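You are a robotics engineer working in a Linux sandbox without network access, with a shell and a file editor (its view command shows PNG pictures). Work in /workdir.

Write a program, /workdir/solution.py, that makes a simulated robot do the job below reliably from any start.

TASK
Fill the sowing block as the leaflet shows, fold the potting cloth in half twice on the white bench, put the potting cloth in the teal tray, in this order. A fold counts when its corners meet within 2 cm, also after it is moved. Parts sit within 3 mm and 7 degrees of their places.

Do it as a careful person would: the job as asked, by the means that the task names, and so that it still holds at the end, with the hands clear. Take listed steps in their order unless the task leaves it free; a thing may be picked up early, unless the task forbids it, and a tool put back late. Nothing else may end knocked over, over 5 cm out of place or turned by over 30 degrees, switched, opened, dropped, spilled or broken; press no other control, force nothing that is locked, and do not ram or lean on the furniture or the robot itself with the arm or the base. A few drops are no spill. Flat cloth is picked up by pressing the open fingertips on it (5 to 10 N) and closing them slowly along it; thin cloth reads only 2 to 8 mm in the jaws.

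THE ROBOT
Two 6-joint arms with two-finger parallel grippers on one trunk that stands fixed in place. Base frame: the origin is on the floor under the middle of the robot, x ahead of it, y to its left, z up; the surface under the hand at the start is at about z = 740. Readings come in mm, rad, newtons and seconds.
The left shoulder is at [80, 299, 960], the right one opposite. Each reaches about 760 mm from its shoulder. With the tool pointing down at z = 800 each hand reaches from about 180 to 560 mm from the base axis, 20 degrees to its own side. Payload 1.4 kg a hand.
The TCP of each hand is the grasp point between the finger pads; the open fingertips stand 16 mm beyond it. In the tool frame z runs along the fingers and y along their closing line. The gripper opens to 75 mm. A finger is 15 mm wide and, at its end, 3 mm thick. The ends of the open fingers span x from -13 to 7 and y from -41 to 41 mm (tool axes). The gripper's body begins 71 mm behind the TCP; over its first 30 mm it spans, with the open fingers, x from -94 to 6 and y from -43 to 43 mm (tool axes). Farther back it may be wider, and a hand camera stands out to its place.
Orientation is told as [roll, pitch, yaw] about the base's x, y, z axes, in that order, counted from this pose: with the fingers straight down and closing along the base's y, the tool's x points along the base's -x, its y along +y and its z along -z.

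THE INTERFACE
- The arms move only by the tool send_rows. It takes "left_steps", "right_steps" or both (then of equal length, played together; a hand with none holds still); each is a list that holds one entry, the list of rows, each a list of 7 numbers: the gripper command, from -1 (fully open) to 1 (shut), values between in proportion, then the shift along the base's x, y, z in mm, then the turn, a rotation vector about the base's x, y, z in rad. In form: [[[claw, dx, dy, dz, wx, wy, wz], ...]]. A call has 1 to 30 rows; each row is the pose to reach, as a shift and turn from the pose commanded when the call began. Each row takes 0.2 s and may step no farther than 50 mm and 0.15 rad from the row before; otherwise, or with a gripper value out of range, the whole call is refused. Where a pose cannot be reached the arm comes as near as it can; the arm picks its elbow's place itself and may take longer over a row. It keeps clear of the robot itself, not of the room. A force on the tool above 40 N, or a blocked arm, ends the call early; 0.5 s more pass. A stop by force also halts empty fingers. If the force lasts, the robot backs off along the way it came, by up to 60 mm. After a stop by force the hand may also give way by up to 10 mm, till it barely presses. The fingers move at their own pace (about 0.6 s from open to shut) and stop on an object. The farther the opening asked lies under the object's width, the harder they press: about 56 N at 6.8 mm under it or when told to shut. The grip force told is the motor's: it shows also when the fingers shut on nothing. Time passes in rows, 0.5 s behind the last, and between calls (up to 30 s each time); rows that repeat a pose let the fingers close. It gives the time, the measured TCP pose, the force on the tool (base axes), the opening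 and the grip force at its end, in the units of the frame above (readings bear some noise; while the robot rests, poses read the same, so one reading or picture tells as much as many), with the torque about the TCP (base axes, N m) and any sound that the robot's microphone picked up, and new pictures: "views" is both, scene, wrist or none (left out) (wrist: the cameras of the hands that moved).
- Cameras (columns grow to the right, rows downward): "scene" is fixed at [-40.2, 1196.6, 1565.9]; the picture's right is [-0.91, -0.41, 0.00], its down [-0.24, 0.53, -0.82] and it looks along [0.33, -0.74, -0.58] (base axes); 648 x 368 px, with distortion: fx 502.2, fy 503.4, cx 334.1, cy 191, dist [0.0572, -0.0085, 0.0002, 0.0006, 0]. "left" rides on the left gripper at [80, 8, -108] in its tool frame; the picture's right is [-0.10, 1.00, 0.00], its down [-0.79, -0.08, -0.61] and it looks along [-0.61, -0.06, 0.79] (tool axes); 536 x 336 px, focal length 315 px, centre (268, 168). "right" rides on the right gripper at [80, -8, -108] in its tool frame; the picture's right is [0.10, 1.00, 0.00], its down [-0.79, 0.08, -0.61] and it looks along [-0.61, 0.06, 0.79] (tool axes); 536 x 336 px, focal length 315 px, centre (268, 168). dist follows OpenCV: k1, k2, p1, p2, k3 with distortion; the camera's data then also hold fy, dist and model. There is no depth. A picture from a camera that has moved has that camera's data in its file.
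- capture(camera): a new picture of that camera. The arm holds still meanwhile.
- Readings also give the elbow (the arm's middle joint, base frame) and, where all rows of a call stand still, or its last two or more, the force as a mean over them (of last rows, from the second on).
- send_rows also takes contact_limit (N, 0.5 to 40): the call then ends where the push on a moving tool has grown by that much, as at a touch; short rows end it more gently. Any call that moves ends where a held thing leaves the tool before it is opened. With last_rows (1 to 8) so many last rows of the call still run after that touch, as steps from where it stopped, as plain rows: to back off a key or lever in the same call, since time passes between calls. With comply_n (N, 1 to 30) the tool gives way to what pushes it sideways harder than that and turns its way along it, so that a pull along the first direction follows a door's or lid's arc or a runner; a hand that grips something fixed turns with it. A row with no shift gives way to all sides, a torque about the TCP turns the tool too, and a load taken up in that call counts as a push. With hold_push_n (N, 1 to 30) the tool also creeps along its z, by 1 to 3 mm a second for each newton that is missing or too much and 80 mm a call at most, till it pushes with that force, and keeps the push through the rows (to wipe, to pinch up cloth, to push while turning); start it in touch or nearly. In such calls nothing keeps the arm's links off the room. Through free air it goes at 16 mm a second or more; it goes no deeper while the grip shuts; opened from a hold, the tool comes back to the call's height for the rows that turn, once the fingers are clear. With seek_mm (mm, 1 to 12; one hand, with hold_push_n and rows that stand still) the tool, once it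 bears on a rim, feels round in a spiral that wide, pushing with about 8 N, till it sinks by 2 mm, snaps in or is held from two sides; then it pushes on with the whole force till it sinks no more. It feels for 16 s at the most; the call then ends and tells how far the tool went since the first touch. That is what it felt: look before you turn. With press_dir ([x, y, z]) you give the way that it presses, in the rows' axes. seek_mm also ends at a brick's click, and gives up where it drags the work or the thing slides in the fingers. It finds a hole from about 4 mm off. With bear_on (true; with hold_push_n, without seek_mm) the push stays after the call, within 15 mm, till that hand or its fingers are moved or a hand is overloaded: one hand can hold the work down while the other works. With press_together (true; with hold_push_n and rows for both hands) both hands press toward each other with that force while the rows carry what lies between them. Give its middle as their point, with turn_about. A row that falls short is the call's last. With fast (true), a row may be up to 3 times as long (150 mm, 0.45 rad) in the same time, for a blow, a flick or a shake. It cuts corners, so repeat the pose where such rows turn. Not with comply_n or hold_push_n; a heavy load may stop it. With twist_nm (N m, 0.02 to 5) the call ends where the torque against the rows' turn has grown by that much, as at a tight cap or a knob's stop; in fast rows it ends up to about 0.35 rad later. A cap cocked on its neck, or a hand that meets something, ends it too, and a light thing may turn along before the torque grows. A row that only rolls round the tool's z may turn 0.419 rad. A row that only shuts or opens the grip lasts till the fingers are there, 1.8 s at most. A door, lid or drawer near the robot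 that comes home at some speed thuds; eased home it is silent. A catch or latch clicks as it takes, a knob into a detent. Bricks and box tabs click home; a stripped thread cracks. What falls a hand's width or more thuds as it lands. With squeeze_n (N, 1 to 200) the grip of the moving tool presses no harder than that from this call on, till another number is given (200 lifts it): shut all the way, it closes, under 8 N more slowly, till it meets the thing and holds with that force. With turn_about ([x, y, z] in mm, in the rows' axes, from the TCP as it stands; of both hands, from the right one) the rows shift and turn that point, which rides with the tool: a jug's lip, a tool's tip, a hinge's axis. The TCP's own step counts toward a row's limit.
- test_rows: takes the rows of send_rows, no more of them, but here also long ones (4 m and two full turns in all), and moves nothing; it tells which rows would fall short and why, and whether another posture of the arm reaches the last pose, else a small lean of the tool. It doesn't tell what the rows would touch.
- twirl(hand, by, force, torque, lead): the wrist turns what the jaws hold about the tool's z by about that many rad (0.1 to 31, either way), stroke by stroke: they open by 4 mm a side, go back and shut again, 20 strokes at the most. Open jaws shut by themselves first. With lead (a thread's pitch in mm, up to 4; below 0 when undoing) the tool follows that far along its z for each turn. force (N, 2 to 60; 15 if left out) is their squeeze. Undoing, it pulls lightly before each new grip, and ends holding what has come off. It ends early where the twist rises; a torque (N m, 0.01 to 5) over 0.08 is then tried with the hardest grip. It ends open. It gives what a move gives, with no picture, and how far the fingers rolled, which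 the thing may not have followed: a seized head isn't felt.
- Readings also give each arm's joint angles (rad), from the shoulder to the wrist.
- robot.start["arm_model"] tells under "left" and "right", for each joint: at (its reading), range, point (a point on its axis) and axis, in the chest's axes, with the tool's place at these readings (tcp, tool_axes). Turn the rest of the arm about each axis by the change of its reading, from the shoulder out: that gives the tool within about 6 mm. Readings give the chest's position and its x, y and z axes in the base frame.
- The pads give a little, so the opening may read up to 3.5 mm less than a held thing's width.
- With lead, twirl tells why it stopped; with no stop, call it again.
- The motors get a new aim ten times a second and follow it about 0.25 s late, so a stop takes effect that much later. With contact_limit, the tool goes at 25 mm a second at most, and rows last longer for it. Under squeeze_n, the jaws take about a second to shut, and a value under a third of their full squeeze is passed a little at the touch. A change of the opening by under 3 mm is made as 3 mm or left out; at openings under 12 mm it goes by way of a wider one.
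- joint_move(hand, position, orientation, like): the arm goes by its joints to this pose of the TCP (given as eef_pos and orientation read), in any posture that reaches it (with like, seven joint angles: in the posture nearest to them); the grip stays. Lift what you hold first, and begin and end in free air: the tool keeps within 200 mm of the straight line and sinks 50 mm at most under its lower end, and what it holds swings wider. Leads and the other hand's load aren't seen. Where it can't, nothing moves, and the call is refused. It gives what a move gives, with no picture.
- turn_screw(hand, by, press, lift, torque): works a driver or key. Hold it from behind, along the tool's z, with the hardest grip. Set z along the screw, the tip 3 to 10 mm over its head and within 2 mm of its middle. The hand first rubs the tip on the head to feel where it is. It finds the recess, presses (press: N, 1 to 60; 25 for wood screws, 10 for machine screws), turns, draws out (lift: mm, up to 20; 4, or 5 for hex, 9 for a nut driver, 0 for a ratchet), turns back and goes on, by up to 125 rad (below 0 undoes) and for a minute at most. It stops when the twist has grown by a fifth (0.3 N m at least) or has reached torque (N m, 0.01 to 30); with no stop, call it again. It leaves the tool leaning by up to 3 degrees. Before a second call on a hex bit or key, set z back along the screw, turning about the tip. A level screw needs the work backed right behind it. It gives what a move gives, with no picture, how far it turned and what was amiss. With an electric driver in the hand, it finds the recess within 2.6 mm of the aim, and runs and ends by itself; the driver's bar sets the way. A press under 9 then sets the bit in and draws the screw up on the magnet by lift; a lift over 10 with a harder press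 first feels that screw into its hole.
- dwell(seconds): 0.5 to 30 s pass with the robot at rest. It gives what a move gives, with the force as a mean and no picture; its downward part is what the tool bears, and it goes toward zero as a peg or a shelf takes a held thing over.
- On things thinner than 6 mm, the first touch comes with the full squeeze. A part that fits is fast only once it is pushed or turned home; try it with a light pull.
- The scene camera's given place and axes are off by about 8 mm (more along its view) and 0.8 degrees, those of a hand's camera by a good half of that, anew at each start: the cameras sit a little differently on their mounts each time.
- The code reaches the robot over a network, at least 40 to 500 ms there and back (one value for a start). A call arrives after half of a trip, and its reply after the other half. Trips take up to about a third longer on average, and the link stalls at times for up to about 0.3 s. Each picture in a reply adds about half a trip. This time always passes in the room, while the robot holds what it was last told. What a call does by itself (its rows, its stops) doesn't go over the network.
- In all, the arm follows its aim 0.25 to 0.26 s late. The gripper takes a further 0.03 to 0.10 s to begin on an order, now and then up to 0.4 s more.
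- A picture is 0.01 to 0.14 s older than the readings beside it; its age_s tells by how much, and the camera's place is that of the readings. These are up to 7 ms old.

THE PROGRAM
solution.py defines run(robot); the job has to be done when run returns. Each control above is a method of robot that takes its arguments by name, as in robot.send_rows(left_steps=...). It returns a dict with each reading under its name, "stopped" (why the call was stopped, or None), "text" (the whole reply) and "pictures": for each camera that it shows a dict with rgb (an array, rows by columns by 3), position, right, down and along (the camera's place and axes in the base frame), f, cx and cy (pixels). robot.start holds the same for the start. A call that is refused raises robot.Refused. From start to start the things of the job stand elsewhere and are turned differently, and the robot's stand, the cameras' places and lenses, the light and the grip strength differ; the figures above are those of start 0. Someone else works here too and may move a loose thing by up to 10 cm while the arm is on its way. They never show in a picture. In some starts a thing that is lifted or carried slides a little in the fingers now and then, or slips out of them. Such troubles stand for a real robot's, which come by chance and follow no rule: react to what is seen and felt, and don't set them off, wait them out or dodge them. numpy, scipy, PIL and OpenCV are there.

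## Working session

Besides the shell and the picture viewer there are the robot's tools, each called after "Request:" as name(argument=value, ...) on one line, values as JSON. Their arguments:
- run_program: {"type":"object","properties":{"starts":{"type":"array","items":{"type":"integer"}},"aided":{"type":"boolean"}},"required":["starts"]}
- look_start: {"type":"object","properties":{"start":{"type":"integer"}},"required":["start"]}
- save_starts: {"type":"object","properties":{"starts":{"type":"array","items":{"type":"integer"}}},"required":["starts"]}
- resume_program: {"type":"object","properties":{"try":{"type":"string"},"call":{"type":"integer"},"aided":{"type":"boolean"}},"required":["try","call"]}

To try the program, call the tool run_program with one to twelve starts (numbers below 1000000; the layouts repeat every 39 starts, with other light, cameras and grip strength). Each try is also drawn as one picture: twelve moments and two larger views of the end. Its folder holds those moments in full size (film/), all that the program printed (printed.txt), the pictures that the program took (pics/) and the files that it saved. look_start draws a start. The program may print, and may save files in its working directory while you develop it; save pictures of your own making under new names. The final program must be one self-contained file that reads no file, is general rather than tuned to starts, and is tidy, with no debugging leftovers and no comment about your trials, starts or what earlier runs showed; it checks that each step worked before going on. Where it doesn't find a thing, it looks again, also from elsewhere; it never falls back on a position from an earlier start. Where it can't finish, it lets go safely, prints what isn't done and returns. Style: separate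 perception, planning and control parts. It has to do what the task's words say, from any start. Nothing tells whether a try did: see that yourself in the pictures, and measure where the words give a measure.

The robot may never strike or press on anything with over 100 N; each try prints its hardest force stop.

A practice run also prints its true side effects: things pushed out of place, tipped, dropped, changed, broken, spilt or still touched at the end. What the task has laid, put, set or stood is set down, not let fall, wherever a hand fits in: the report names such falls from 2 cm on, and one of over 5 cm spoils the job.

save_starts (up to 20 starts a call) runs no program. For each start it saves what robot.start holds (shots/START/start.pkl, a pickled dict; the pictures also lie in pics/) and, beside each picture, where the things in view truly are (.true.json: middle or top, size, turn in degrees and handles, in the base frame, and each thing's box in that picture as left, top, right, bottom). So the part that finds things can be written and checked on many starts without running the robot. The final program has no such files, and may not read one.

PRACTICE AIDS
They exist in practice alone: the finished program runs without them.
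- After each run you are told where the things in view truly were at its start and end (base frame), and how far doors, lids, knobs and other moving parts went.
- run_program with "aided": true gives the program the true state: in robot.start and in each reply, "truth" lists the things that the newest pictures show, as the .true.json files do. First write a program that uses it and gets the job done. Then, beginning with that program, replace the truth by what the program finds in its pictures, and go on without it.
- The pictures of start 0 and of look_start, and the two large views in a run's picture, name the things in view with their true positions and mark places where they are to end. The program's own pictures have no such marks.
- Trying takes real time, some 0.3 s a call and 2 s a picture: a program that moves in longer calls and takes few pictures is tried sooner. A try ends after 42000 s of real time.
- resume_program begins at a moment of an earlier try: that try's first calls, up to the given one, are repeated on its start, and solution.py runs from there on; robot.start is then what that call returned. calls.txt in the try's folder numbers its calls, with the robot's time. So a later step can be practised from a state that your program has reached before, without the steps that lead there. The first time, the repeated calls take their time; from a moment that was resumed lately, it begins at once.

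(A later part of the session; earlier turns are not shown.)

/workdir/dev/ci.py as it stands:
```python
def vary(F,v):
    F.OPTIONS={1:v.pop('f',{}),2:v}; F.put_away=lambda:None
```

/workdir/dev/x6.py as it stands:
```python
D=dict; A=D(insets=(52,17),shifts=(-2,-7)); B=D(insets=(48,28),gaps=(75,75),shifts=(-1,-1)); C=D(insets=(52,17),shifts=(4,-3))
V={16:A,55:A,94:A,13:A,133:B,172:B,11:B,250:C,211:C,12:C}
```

```bash
cd /workdir; wc -l src/*.py dev/cw.py dev/ci.py dev/x6.py dev/devhead.py; cat dev/build.sh; cat src/46_folds.py
```

```text
   152 src/00_head.py
   145 src/10_things.py
    90 src/12_parts.py
   318 src/20_see.py
   111 src/25_seeparts.py
    94 src/28_seecloth.py
   135 src/40_plan.py
   161 src/44_grasps.py
   271 src/46_folds.py
   162 src/60_control.py
    38 src/64_press.py
   197 src/70_survey.py
   172 src/74_fill.py
    74 src/76_watch.py
   135 src/78_fold.py
    24 dev/cw.py
     2 dev/ci.py
     2 dev/x6.py
    25 dev/devhead.py
  2308 total
#!/bin/bash
# build.sh [experiment.py] : dev build with recorder;  build.sh final : tidy build
cd /workdir
if [ "$1" = final ]; then cat src/*.py | grep -v '# DEV$' > solution.py; else
cat src/*.py dev/devhead.py > dev/lib.py
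if [ -n "$1" ]; then (cd dev; cat lib.py cals.py "$@") > solution.py; else cat dev/lib.py dev/devrun.py > solution.py; fi; fi
python3 -m py_compile solution.py


# ======================================================================================================
# Planning: work on the cloth
# ======================================================================================================

def border_of(low, high, count=7):
    """Points around a level rectangle."""
    points = grid_of(np.linspace(low[0], high[0], count), np.linspace(low[1], high[1], count), [0])
    return points[(np.isin(points[:, 0], (low[0], high[0]))) | np.isin(points[:, 1], (low[1], high[1]))]


class Site:
    """The bench's front edge and the things around the cloth: the filled block, the tray and the leaflet behind the block."""

    def __init__(self, edge, block, tray):
        self.edge, self.tray = edge, tray
        leaning = pose_of([block[0, 3] + 80, 0, BENCH], about(1, 20 * DEG)) @ pose_of([100, 330, 100])
        self.boxes = {"block": (block, np.r_[Block.HALF, 72]), "tray": (tray, np.r_[Tray.OUTER.half, Tray.RIM - BENCH]),
                      "leaflet": (leaning, np.array([100, 400, 200]))}

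    def room(self, points, names=None):
        distances = [box_distance(apply(np.linalg.inv(pose), points), half)
                     for name, (pose, half) in self.boxes.items() if names is None or name in names]
        return np.minimum.reduce(distances)

    def strains(self, rig, tools, gap, names=None):
        """How far tool poses go past the comfortable limits of an arm and its surroundings; 2 is too far."""
        kinematics, joints = rig.kinematics, rig.joints_for(tools, 1)
        miss = np.linalg.norm(rig.tool(joints)[..., :3, 3] - tools[..., :3, 3], axis=-1)
        past = np.maximum(kinematics.LIMITS[:, 0] + [0.05, 0.05, 0.2, 0.05, 0.05, 0.07] - joints, joints - kinematics.LIMITS[:, 1] + 0.06)
        balls = Hand.balls(gap)
        balls = balls[balls[:, 2] < -10][::3]
        centres = apply(tools, balls[:, :3])
        room = np.minimum(self.room(centres, names), centres[..., 2] - BENCH + 6) - balls[:, 3]
        others = np.stack([(miss - 4) / 3, (14 - body_clearance(kinematics, joints, gap)) / 4, (12 - room.min(-1)) / 4], -1)
        return np.maximum(np.concatenate([past / [0.02, 0.02, 0.08, 0.025, 0.02, 0.025], others], -1), 0), joints


def best_values(rate, seeds, steps):
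    """Least squares over stacked trials; rate gives strains and dislikes. Returns values and their worst strain."""
    def misses(trials):
        return np.concatenate([part.reshape(len(trials), -1) for part in rate(trials)], 1)

    def slopes(values):
        table = misses(values + np.r_[np.zeros((1, len(steps))), np.diag(steps * 0.02)])
        return (table[1:] - table[0]).T / (steps * 0.02)

    fits = [least_squares(lambda values: misses(values[None])[0], seed, slopes, x_scale=steps, max_nfev=40, ftol=1e-3) for seed in seeds]
    values = min(fits, key=lambda fit: fit.cost).x
    return values, rate(values[None])[0].max()


def leaving(tool):
    """The way out of the laid cloth: back along the fingers, then up."""
    back = tool @ pose_of([0, 0, -35])
    return np.stack([back, shifted(back, 85 * UP)], -3)


class Fold:
    """Both hands pinch up a ridge across the cloth, lift it till the two halves hang, and lay these down trailing.

    The ridge's frame has y along the ridge and x toward the half that ends on top. The values of a plan are the
    place and yaw of that frame at the end and, for both hands, the tilt along the ridge at the pinch and
    afterwards, and the lean toward the trailing cloth when lifted, at touchdown and at the end.
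    """

    SKIM = 50.0

    def __init__(self, site, rigs, spots, facings, gaps, trailing, half):
        self.site, self.rigs, self.gaps, self.half = site, rigs, gaps, half
        along = unit(np.cross(spots[0] - spots[1], UP))
        self.ridge = frame_at(np.mean(spots, 0), heading(along * np.sign(along @ trailing)))
        self.offsets = apply(np.linalg.inv(self.ridge), spots)[:, 1]
        self.yaws = np.sign(self.offsets) * facings * 90 * DEG
        hang = half[0] - 24
        high, slope = hang + 45, 20 + (hang - 47) / np.tan(37 * DEG)
        self.touchdown = slope + self.SKIM + 10
        # Share of the way to the laying frame, x in it, height, step apart, share of the second tilt and of the three leans.
        self.stations = np.array([
            [0, 0, 110, 40, 0, 0, 0, 0], [0, 0, 45, 0, 0, 0, 0, 0], [0, 0, 0, 0, 0, 0, 0, 0], [0, 0, high, 0, 0.2, 1, 0, 0],
            [1, self.touchdown, high, 0, 1, 0, 1, 0], [1, self.touchdown, hang + 10, 0, 1, 0, 1, 0],
            [1, slope + self.SKIM, hang - 20, 0, 1, 0, 0.9, 0.1], [1, slope, hang - 25, 0, 1, 0, 0.7, 0.3],
            [1, 20, 22, 0, 1, 0, 0, 1], [1, 0, 8, 0, 1, 0, 0, 1]])

    def between(self, first, counts):
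        """So many stations on each leg from the given station on."""
        legs = zip(self.stations[first:], self.stations[first + 1:], counts)
        return np.concatenate([np.linspace(start, end, count + 1)[1:] for start, end, count in legs])

    def frames(self, values, stations):
        start, share = place_of(self.ridge), stations[:, 0]
        end = values[..., None, :3] + about(2, values[..., 2])[..., None, :, 0] * (stations[:, 1] / np.maximum(share, 1e-9))[:, None]
        turn = wrap(end[..., 2] - start[2])
        frames = frame_at(start + (end - start) * share[:, None], start[2] + turn * share)
        return shifted(frames, stations[:, 2:3] * UP)

    def tools(self, values, stations):
        frames, courses = self.frames(values, stations), []
        for hand, (offset, yaw) in enumerate(zip(self.offsets, self.yaws)):
            tilts, leans = values[..., 3 + hand:7:2], values[..., 7 + hand::2]
            tilt = tilts[..., :1] + (tilts[..., 1:] - tilts[..., :1]) * stations[:, 4]
            axes = frames[..., :3, :3] @ about(1, -leans @ stations[:, 5:8].T) @ about(2, yaw) @ about(1, np.pi - tilt)
            tips = frames[..., :3, 3] + frames[..., :3, 1] * (offset + np.sign(offset) * stations[:, 3:4])
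            courses.append(Hand.on_tips(tips, axes))
        return courses

    def strains(self, values):
        stations = np.r_[self.stations[:1], self.between(0, (1, 1, 2, 5, 1, 1, 1, 2, 1))]
        parts, balls = [], []
        for rig, gap, tools in zip(self.rigs, self.gaps, self.tools(values, stations)):
            strains, joints = self.site.strains(rig, np.concatenate([tools, leaving(tools[:, -1])], 1), gap)
            parts.append(strains)
            balls.append(arm_balls(rig.kinematics, joints))
        frames, width = self.frames(values, stations), self.half[1]
        hanging = apply(frames[:, 4:10], grid_of([0], np.linspace(-width, width, 7), [35 - self.stations[3, 2]]))
        swept = apply(frames[:, -1], border_of([-10, -width], [self.touchdown + 15, width], 9))
        laid = apply(frames[:, -1], border_of([-10, -width], [self.half[0] - 10, width], 2))
        cloth = [(18 - room_between(*balls)) / 4, (25 - self.site.room(hanging, ("block", "leaflet"))) / 10,
                 (6 - self.site.room(swept)) / 12, (self.site.edge + 4 - laid[..., 0]) / 8, (TRUNK_HALF[0] + 20 - swept[..., 0]) / 15]
        return np.concatenate([np.maximum(part, 0).reshape(len(values), -1) for part in parts + cloth], 1)

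    def plan(self, liked, leeway, steadiness):
        """The values nearest to the liked ones that the arms can carry out; steadiness is the leeway between the two tilts."""
        def rate(values):
            return self.strains(values), np.c_[(values - liked) / leeway, (values[:, 5:7] - values[:, 3:5]) / steadiness]

        self.values, strain = best_values(rate, liked + leeway * np.array([[0], [0.7], [-0.7]]), leeway)
        return strain


def first_fold(site, rigs, cloth, shifts=(-3, -3), reach=(126, -134), leans=(20, 20)):
    """Across the open cloth's middle, laid away from the robot: the far half ends below, and its hem peeps out."""
    spots = apply(cloth.frame, [[shifts[0], reach[0], 0], [shifts[1], reach[1], 0]])
    fold = Fold(site, rigs, spots, np.array([-1, -1]), (48, 48), -cloth.frame[:3, 0], Cloth.OPEN.half)
    liked = np.r_[max(site.edge + 175, 420), -60, np.array([180, 12, 12, 12, 12, 0, 0, 0, 0, *leans]) * DEG]
    return fold, fold.plan(liked, np.r_[20, 70, np.array([6, 6, 6, 8, 8, 10, 10, 10, 10, 8, 8]) * DEG], 3 * DEG)


def second_fold(site, rigs, strip, shifts=(-2, -1), insets=(28, 10), gaps=(48, 48), lean=36):
    """Across the strip's middle, with one hand by the first fold and one on the lower hem, laid toward the robot."""
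    fold_side, open_side = apply(np.linalg.inv(strip.frame), strip.points)[[12, 2], 0]
    spots = apply(strip.frame, [[fold_side + insets[0], shifts[0], 0], [open_side - insets[1], shifts[1], 0]])
    fold = Fold(site, rigs, spots, np.array([-1, -1]), gaps, strip.frame[:3, 1], Cloth.STRIP.half[::-1])
    liked = np.r_[max(site.edge + 30, 310), strip.frame[1, 3], np.array([0, 24, 24, 24, 24, 0, 0, 0, 0, lean, lean]) * DEG]
    return fold, fold.plan(liked, np.r_[40, 40, np.array([20, 6, 6, 8, 8, 15, 15, 15, 15, 8, 8]) * DEG], 3 * DEG)


class Slide:
    """One hand presses its open fingertips on the cloth and takes it along an arc over the bench.

    The spot is chosen so that a plain pull there gives the wanted turn, since a twist makes the layers slip. The
    values of a plan are the cloth's place and yaw at the end, the spot and the hand's yaw in the cloth's frame,
    and the hand's tilt at the start and at the end.
    """

    def __init__(self, site, rig, cloth, low, high):
        self.site, self.rig, self.start, self.half = site, rig, place_of(cloth.frame), cloth.outline.half
        self.low, self.high = np.array(low), np.array(high)

    def frames(self, values, shares):
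        turn = wrap(values[..., 2:3] - self.start[2])
        chord = ((values[..., :2] - self.start[:2]) @ [1, 1j])[..., None]
        part = chord * np.exp(0.5j * turn * (shares - 1)) * shares * np.sinc(shares * turn / 2 / np.pi) / np.sinc(turn / 2 / np.pi)
        return frame_at(self.start[:2] + np.stack([part.real, part.imag], -1), self.start[2] + turn * shares)

    def tools(self, values, shares):
        hands = self.frames(values, shares) @ pose_of(values[..., None, 3:6] * [1, 1, 0], about(2, values[..., 5:6]))
        tilt = values[..., 6:7] + (values[..., 7:8] - values[..., 6:7]) * shares
        return Hand.on_tips(hands[..., :3, 3], hands[..., :3, :3] @ about(1, np.pi - tilt))

    def strains(self, values):
        shares = np.linspace(0, 1, 6)
        tools = self.tools(values, shares)
        arm = self.site.strains(self.rig, np.concatenate([tools, shifted(tools[:, [0, -1]], 110 * UP)], 1), Hand.OPEN)[0]
        tips = values[:, None, 3:5] + about(2, values[:, 5])[:, None, :2, 1] * [[39], [-39]]
        border = apply(self.frames(values, shares), border_of(-self.half, self.half, 9))
        room, ahead = self.site.room(border), border[..., 0] - self.site.edge
        parts = [arm, (self.low - tips) / 4, (tips - self.high) / 4, (np.minimum(room[:, :1], 10) - room) / 8,
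                 (np.minimum(ahead[:, :1], 0) - ahead) / 25]
        return np.concatenate([np.maximum(part, 0).reshape(len(values), -1) for part in parts], 1)

    def dislikes(self, values):
        """The twist that the fingertips must add to the pull, and how far they are from the cloth's leading side."""
        turn, radius = wrap(values[:, 2] - self.start[2]), 0.54 * np.linalg.norm(self.half)
        way = (values[:, :2] - self.start[:2]) @ [1, 1j] * np.exp(-1j * (self.start[2] + turn / 2)) / np.sinc(turn / 2 / np.pi)
        effort = np.hypot(np.abs(way), turn * radius) + 5
        pull = np.conj(values[:, 3:5] @ [1, 1j]) * way
        return np.c_[(turn * radius**2 - pull.imag) / effort / 25, (0.8 * self.half.min() * np.abs(way) - pull.real) / effort / 70]

    def plan(self, goal, leeway):
        """The plan that comes nearest to the goal's place and yaw; gives its cost and its worst strain."""
        def rate(values):
            return self.strains(values), np.c_[(values[:, :3] - goal) / leeway, self.dislikes(values), values[:, 6:] / (35 * DEG)]

        turn = wrap(goal[2] - self.start[2])
        facing = heading((goal[:2] + self.start[:2]) / 2 - self.rig.kinematics.base[:2]) - self.start[2] - turn / 2
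        seeds = [np.r_[goal, 0, 0, facing + swing, 0.2, 0.2] for swing in (0, -0.8, 0.8)]
        self.values, strain = best_values(rate, seeds, np.r_[leeway, 30, 30, 0.3, 0.2, 0.2])
        return sum((part**2).sum() for part in rate(self.values[None])), strain


def best_slide(site, rigs, cloth, goal, leeway):
    """The better arm's slide toward the goal, with the fingertips on all layers and off the springy folds."""
    half = cloth.outline.half
    low, high = 30 - half, half - 30
    if cloth.outline is not Cloth.OPEN:
        low[0] += 15
    if cloth.outline is Cloth.PACKET:
        high[1] -= 15
    slides = [Slide(site, rig, cloth, low, high) for rig in rigs]
    ratings = [slide.plan(goal, leeway) for slide in slides]
    best = ratings.index(min(ratings))
    return slides[best], ratings[best][1]


class Haul:
    """A hand grips the packet across its last fold, raises that edge and trails the rest over the tray's rim.

    The goal is the packet's frame in the tray. The values of a plan are the hand's tilt along the fold at the grip
    and at the end, and its lean toward the trailing cloth.
    """

    GAP, HIGH = 50.0, 65.0
    LEAN, BITE, SIDE = 40 * DEG, (-6, 20), 0

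    def __init__(self, site, rig, packet, goal, facing):
        self.site, self.rig, self.facing = site, rig, facing
        fold = packet.frame @ pose_of([apply(np.linalg.inv(packet.frame), packet.points[12])[0], self.SIDE, 0])
        goal = goal @ pose_of([0, self.SIDE, 0])
        # The frame, x and height of the lower fingertip, the gap, and the share of the second tilt and lean.
        stations = [(fold, self.BITE[0] - 25, 110, self.GAP, 0), (fold, self.BITE[0] - 20, 35, self.GAP, 0), (fold, self.BITE[0], 1, self.GAP, 0),
                    (fold, self.BITE[1], 1, 0, 0), (fold, 0, self.HIGH, 0, 0.1), (goal, 85, self.HIGH, 0, 0.5), (goal, -25, self.HIGH, 0, 0.9),
                    (goal, -66, 30, 0, 1), (goal, -70, 12, 0, 1)]
        self.frames = np.array([frame @ pose_of([x, 0, z]) for frame, x, z, _, _ in stations])
        self.gaps, self.shares = np.array([station[3:] for station in stations]).T

    def tools(self, values):
        tilt, lean = (values[..., k:k + 1] + (values[..., k + 1:k + 2] - values[..., k:k + 1]) * self.shares for k in (0, 2))
        leaning = self.frames[:, :3, :3] @ about(1, -lean)
        tips = self.frames[:, :3, 3] + leaning[..., 0] * self.gaps[:, None] / 2
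        tools = Hand.on_tips(tips, leaning @ about(2, self.facing * np.pi / 2) @ about(1, np.pi - tilt))
        return np.concatenate([tools, leaving(tools[..., -1, :, :])], -3)

    def plan(self):
        """Gives the cost and the worst strain of the best plan."""
        def rate(values):
            tools = self.tools(values)
            strains = [self.site.strains(self.rig, tools[:, :3], self.GAP)[0], self.site.strains(self.rig, tools[:, 3:], 20, ("block", "leaflet"))[0]]
            return np.concatenate(strains, 1), np.c_[(values - liked) / leeway, (values[:, 1] - values[:, 0]) / (15 * DEG)]

        liked, leeway = np.array([0, 0, self.LEAN, 28 * DEG]), np.array([25, 25, 3, 10]) * DEG
        self.values, strain = best_values(rate, [liked, liked + leeway * [1, 1, 0, -1]], leeway)
        return sum((part**2).sum() for part in rate(self.values[None])), strain


def best_haul(site, rig, packet):
    """The best haul into the tray, or None if the packet lies badly for it, and the place and yaw where it lies well."""
    plans = []
    for quarter, facing in itertools.product(range(4), (1, -1)):
        goal = frame_at(site.tray[:2, 3], heading(site.tray[:3, 0]) + quarter * np.pi / 2)
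        if goal[1, 0] > 0.5:
            start = apply(goal, [240, 0, 0])
            start[0] = np.clip(start[0], site.edge + 130, 520)
            place = np.r_[start[:2], heading(start - apply(goal, [85, 0, 0]))]
            ready = abs(wrap(heading(packet.frame[:3, 0]) - heading(packet.frame[:3, 3] - apply(goal, [85, 0, 0])))) < 20 * DEG
            ready &= abs(wrap(heading(packet.frame[:3, 0]) - heading(goal[:3, 0]))) < 40 * DEG
            haul = Haul(site, rig, packet if ready else Trace(Cloth.PACKET, frame_at(place, place[2]), packet.offsets), goal, facing)
            cost, strain = haul.plan()
            plans.append((cost + 3 * ~ready + (wrap(place[2] - heading(goal[:3, 0])) / (20 * DEG))**2, haul if ready and strain < 2 else None, place))
    return min(plans, key=lambda plan: plan[0])[1:]
```

```bash
cd /workdir; cat src/78_fold.py src/64_press.py src/76_watch.py
```

```text
class Folding:
    """Folds the cloth twice and takes it to the tray."""

    HOLDING = 0.7
    OPTIONS={1:{},2:{}}  # DEV

    def __init__(self, workplace):
        self.workplace, self.body, self.watch = workplace, workplace.body, Watch(workplace)
        self.rigs = [arm.rig for arm in self.body.arms]
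        self.cloth = None

    def hover(self, courses, gaps):
        """Bring the hands above the cloth, one after the other, and down to the second pose of their courses.

        Tells whether the cloth is still in its place.
        """
        for arm in self.body.arms:
            if len(courses) > 1 or arm not in courses:
                self.workplace.park(arm)
        for (arm, course), gap in zip(courses.items(), gaps):
            self.body.travel(arm, arm.rig.joints_for(course[0]), gap)
        self.body.follow_all({arm: course[1:2] for arm, course in courses.items()}, 20, rest=1)
        if self.watch.unmoved(courses, self.cloth):
            return True
        self.rise(courses)
        return False

    def rise(self, arms):
        self.body.follow_all({arm: [shifted(arm.goal, max(CARRY_HEIGHT + 15 - arm.goal[2, 3], 1) * UP)] for arm in arms}, 15)

    def let_go(self, arms, gap=25.0):
        self.body.play({arm: arm.wanted[None] for arm in arms}, dict.fromkeys(arms, gap), rest=1, touching=True)
        self.body.follow_all({arm: leaving(arm.goal) for arm in arms}, 12)

    def slide(self, goal, leeway):
        """Take the cloth toward a place and yaw, as far as an arm can, and see where it has got to."""
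        slide, strain = best_slide(self.watch.site, self.rigs, self.cloth, np.array(goal), np.array(leeway))
        say('slide',self.rigs.index(slide.rig),round(strain,1),slide.values/[1,1,DEG,1,1,DEG,DEG,DEG])  # DEV
        if strain > 2.5:
            raise Failure("no hand can shift the cloth")
        arm, frame = self.body.arms[self.rigs.index(slide.rig)], self.cloth.frame
        ends = slide.tools(slide.values, np.array([0.0, 1.0]))
        tools = slide.tools(slide.values, np.linspace(0, 1, len(poses_between(*ends, 7, 0.06)) + 1))
        if self.hover({arm: shifted(tools[0], np.outer([110, 45], UP))}, [Hand.OPEN]):
            press = Press(self.body, {arm: tools[0]}, 6)
            press.slide(arm, tools)
            press.ease()
            self.rise([arm])
            frame = frame_at(slide.values, slide.values[2])
        self.cloth = self.watch.find_cloth(self.cloth.outline, frame)
        SHOT('slid')  # DEV

    def carry_out(self, fold, force):
        """Tells whether the hands got to take the cloth."""
        arms = self.body.arms

        def courses(stations):
            return dict(zip(arms, fold.tools(fold.values, stations)))

        if not self.hover(courses(fold.stations[:2]), fold.gaps):
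            return False
        press = Press(self.body, {arm: course[0] for arm, course in courses(fold.stations[2:3]).items()}, force)
        press.pinch()
        press.ease()
        lift = fold.between(2, (12,))
        self.body.follow_all(courses(lift[:1]), 8, touching=True, rest=1)
        SHOT('pinched')  # DEV
        if min(arm.gap for arm in arms) < self.HOLDING:
            self.let_go(arms)
            return False
        self.body.follow_all(courses(np.r_[lift[1:], fold.between(3, (22,))]), 45)
        SHOT('hang')  # DEV
        self.body.follow_all(courses(fold.between(4, (3, 3, 4, 12, 3))), 45)
        SHOT('laid')  # DEV
        self.let_go(arms)
        return True

    def fold(self, plan, goal, leeway, force, folded):
        """Slide the cloth to where it can be folded as planned, and fold it into the given outline."""
        for attempt in range(7):
            fold, strain = plan(self.watch.site, self.rigs, self.cloth)
            miss = place_of(self.cloth.frame) - goal
            say('plan',round(strain,1),np.round(fold.values/np.r_[1,1,[DEG]*11]).astype(int).tolist())  # DEV
            if strain > 1 + 0.2 * attempt or abs(wrap(miss[2])) > 13 * DEG:
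                self.slide(goal, leeway)
            elif self.carry_out(fold, force):
                self.cloth = self.watch.find_cloth(folded, frame_at(fold.values, fold.values[2]) @ pose_of([folded.half[0] - 12, 0, 0]))
                SHOT('fold')  # DEV
                return
            else:
                self.cloth = self.watch.find_cloth(self.cloth.outline, self.cloth.frame)
        raise Failure("the hands do not get hold of the cloth")

    def haul(self, haul):
        """Tells whether the hand got to take the packet."""
        arm, tools = self.workplace.right, haul.tools(haul.values)
        say('haul',haul.facing,haul.values/DEG)  # DEV
        if not self.hover({arm: tools[:2]}, [haul.GAP]):
            return False
        self.body.follow(arm, [shifted(tools[2], 5 * UP)], 10, rest=1)
        self.body.settle(arm, shifted(tools[2], 5 * UP), Hand.TIP * UP, 1.5, 2)
        self.body.follow(arm, tools[2:3], 5, touching=True)
        closing = np.array([nudged(tools[2], twist_between(*tools[2:4]) * share) for share in np.linspace(0.1, 1, 10)])
        self.body.play({arm: arm.rig.joints_for(closing)}, {arm: 0.0}, rest=2, touching=True)
        self.body.grip(arm, 0.0)
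        SHOT('gripped')  # DEV
        if getattr(self,'trial',0): self.let_go([arm],40.); return True  # DEV
        self.body.follow(arm, tools[4:-2], 12)
        SHOT('in')  # DEV
        self.let_go([arm], 30.0)
        return True

    def put_away(self):
        for _ in range(7):
            self.watch.find_tray()
            haul, place = best_haul(self.watch.site, self.workplace.right.rig, self.cloth)
            if haul is None:
                self.slide(place, [40, 40, 6 * DEG])
            elif self.haul(haul):
                self.cloth = self.watch.find_cloth(Cloth.PACKET, haul.frames[-1] @ pose_of([70, 0, 0]))
                SHOT('tray')  # DEV
                return
            else:
                self.cloth = self.watch.find_cloth(Cloth.PACKET, self.cloth.frame)
        raise Failure("the cloth does not get into the tray")

    def run(self):
        self.cloth = self.watch.survey()
        SHOT('start')  # DEV
        edge = self.watch.edge
        self.fold(lambda *a: first_fold(*a, **self.OPTIONS[1]), np.array([max(edge + 180, 460), -40, 0]), [15, 100, 8 * DEG], 12, Cloth.STRIP)
        self.fold(lambda *a: second_fold(*a, **self.OPTIONS[2]), np.array([max(edge + 175, 430), 0, -90 * DEG]), [30, 50, 6 * DEG], 15, Cloth.PACKET)
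        self.put_away()


class Press:
    """Fingertips that bear on cloth with a set force, from tool poses on it."""

    def __init__(self, body, tools, force):
        self.body, self.force = body, force
        above = {arm: shifted(tool, 10 * UP) for arm, tool in tools.items()}
        body.follow_all({arm: [tool] for arm, tool in above.items()}, 18, rest=1)
        for arm, tool in above.items():
            body.settle(arm, tool, Hand.TIP * UP, 1.0, 4)
        body.follow_all({arm: [tool] for arm, tool in tools.items()}, 6, touching=True)
        self.joints = {arm: arm.wanted for arm in tools}
        self.bear(force, rest=2)

    def bear(self, force, gaps=None, rest=0):
        ways = {arm: np.linspace(arm.wanted, joints + arm.bearing(joints, force), 6)[1:] for arm, joints in self.joints.items()}
        self.body.play(ways, gaps, rest, touching=True)

    def slide(self, arm, tools, gap=None):
        """Take the cloth along through closely spaced tool poses."""
        way = arm.rig.joints_for(tools)
        way += self.joints[arm] - way[0]
        done = self.body.play({arm: way + arm.bearing(way, self.force)}, None if gap is None else {arm: gap}, rest=2, touching=True)
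        self.joints[arm] = way[-1] if done else arm.joints
        return done

    def pinch(self):
        """Shut the fingers slowly. The cloth shifts in them as it buckles, which may end a call; then they go on."""
        for _ in range(4):
            count = max(1, int(min(arm.opening for arm in self.joints) / 7))
            ways = {arm: np.tile(joints + arm.bearing(joints, self.force), (count, 1)) for arm, joints in self.joints.items()}
            if self.body.play(ways, dict.fromkeys(ways, 0.0), rest=3, touching=True, squeeze_n=200):
                break
            self.bear(self.force, {arm: arm.gap for arm in ways}, rest=1)

    def ease(self):
        self.bear(0.0)


class Watch:
    """Keeps track of the cloth, the tray and the bench's front edge with the right camera."""

    AREA = grid_of(np.arange(190, 760, 30), np.arange(-620, 200, 30), [BENCH])

    def __init__(self, workplace):
        self.workplace, self.body, self.arm = workplace, workplace.body, workplace.right
        self.edge, self.tray = TRUNK_HALF[0], None

    @property
    def site(self):
        return Site(self.edge, self.workplace.block, self.tray.frame @ pose_of((BENCH - Cloth.TOP) * UP))

    def chart(self, views, height=Cloth.TOP + 1):
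        block = apply(self.workplace.block, Block.hull())
        return Chart([(view, self.workplace.usable(view) * view.free_of([block, *view.other])) for view in views], height)

    def look_over(self, points, count, taken=()):
        workplace, arm = self.workplace, self.arm
        workplace.park(workplace.left)
        postures = workplace.lookouts[arm].covering(points, 0.0, count, [view.joints for view in taken], steep=1.0)
        return [workplace.look_from(arm, joints) for joints in shortest_tour(arm.joints, postures)]

    def search(self, name, find, points, views, needed):
        """Look till enough of an outline is seen: around where it was last, or else all over the bench."""
        for _ in range(4):
            views += self.look_over(points, 3, views)
            trace = find(views)
            say('  search',name,trace and (place_of(trace.frame)/[1,1,DEG],trace.seen,round(trace.misfit,1)))  # DEV
            if trace is not None and trace.seen >= needed:
                return trace
            points = self.AREA if trace is None else trace.points
        if trace is None or trace.seen < 0.5:
            raise Failure(f"the {name} was not found")
        return trace

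    def find_tray(self, views=()):
        def find(views):
            chart = self.chart(views, Tray.RIM)
            return chart.find(chart.teal, Tray.OUTER, self.edge)

        self.tray = self.search("teal tray", find, self.AREA if self.tray is None else self.tray.points, list(views), 0.7)

    def find_cloth(self, outline, frame):
        """The cloth, which is expected in this shape and near this frame."""
        def find(views):
            chart = self.chart(views)
            self.last=chart  # DEV
            return chart.find(chart.cloth, outline, self.edge, None if outline is Cloth.OPEN else heading(frame[:3, 0]))

        return self.search("potting cloth", find, apply(frame, outline.points * 1.15), [], 0.85)

    def survey(self):
        """Find the edge and the tray; gives the open cloth."""
        views = self.look_over(self.AREA, 4)
        views += self.look_over(self.AREA[(self.AREA[:, 0] < 380) & (self.AREA[:, 1] > -400)], 2, views)
        self.edge = self.chart(views).front_edge()
        self.find_tray(views)
        chart = self.chart(views)
        cloth = chart.find(chart.cloth, Cloth.OPEN, self.edge)
        return self.find_cloth(Cloth.OPEN, frame_at([450, 0], 0) if cloth is None else cloth.frame)

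    def unmoved(self, arms, cloth):
        """Whether the hovering hands' cameras show the cloth where it was traced. Raised folds hide what is behind them."""
        chart = self.chart([self.body.look(arm) for arm in arms])
        normals = cloth.outline.normals @ cloth.frame[:3, :3].T
        flat = np.arange(20) // 5 < {Cloth.OPEN: 4, Cloth.STRIP: 2, Cloth.PACKET: 1}[cloth.outline]
        inside, outside = cloth.points - 9 * normals, (cloth.points + 12 * normals)[flat]
        wrong = np.r_[chart.at(chart.bare, inside) > 0.5, chart.at(chart.cloth, outside) > 0.8]
        seen = chart.at(chart.seen, np.r_[inside, outside]) > 0.99
        say('  unmoved',np.flatnonzero(wrong&seen),seen.sum())  # DEV
        return (wrong & seen).sum() < max(3, 0.15 * seen.sum())
```

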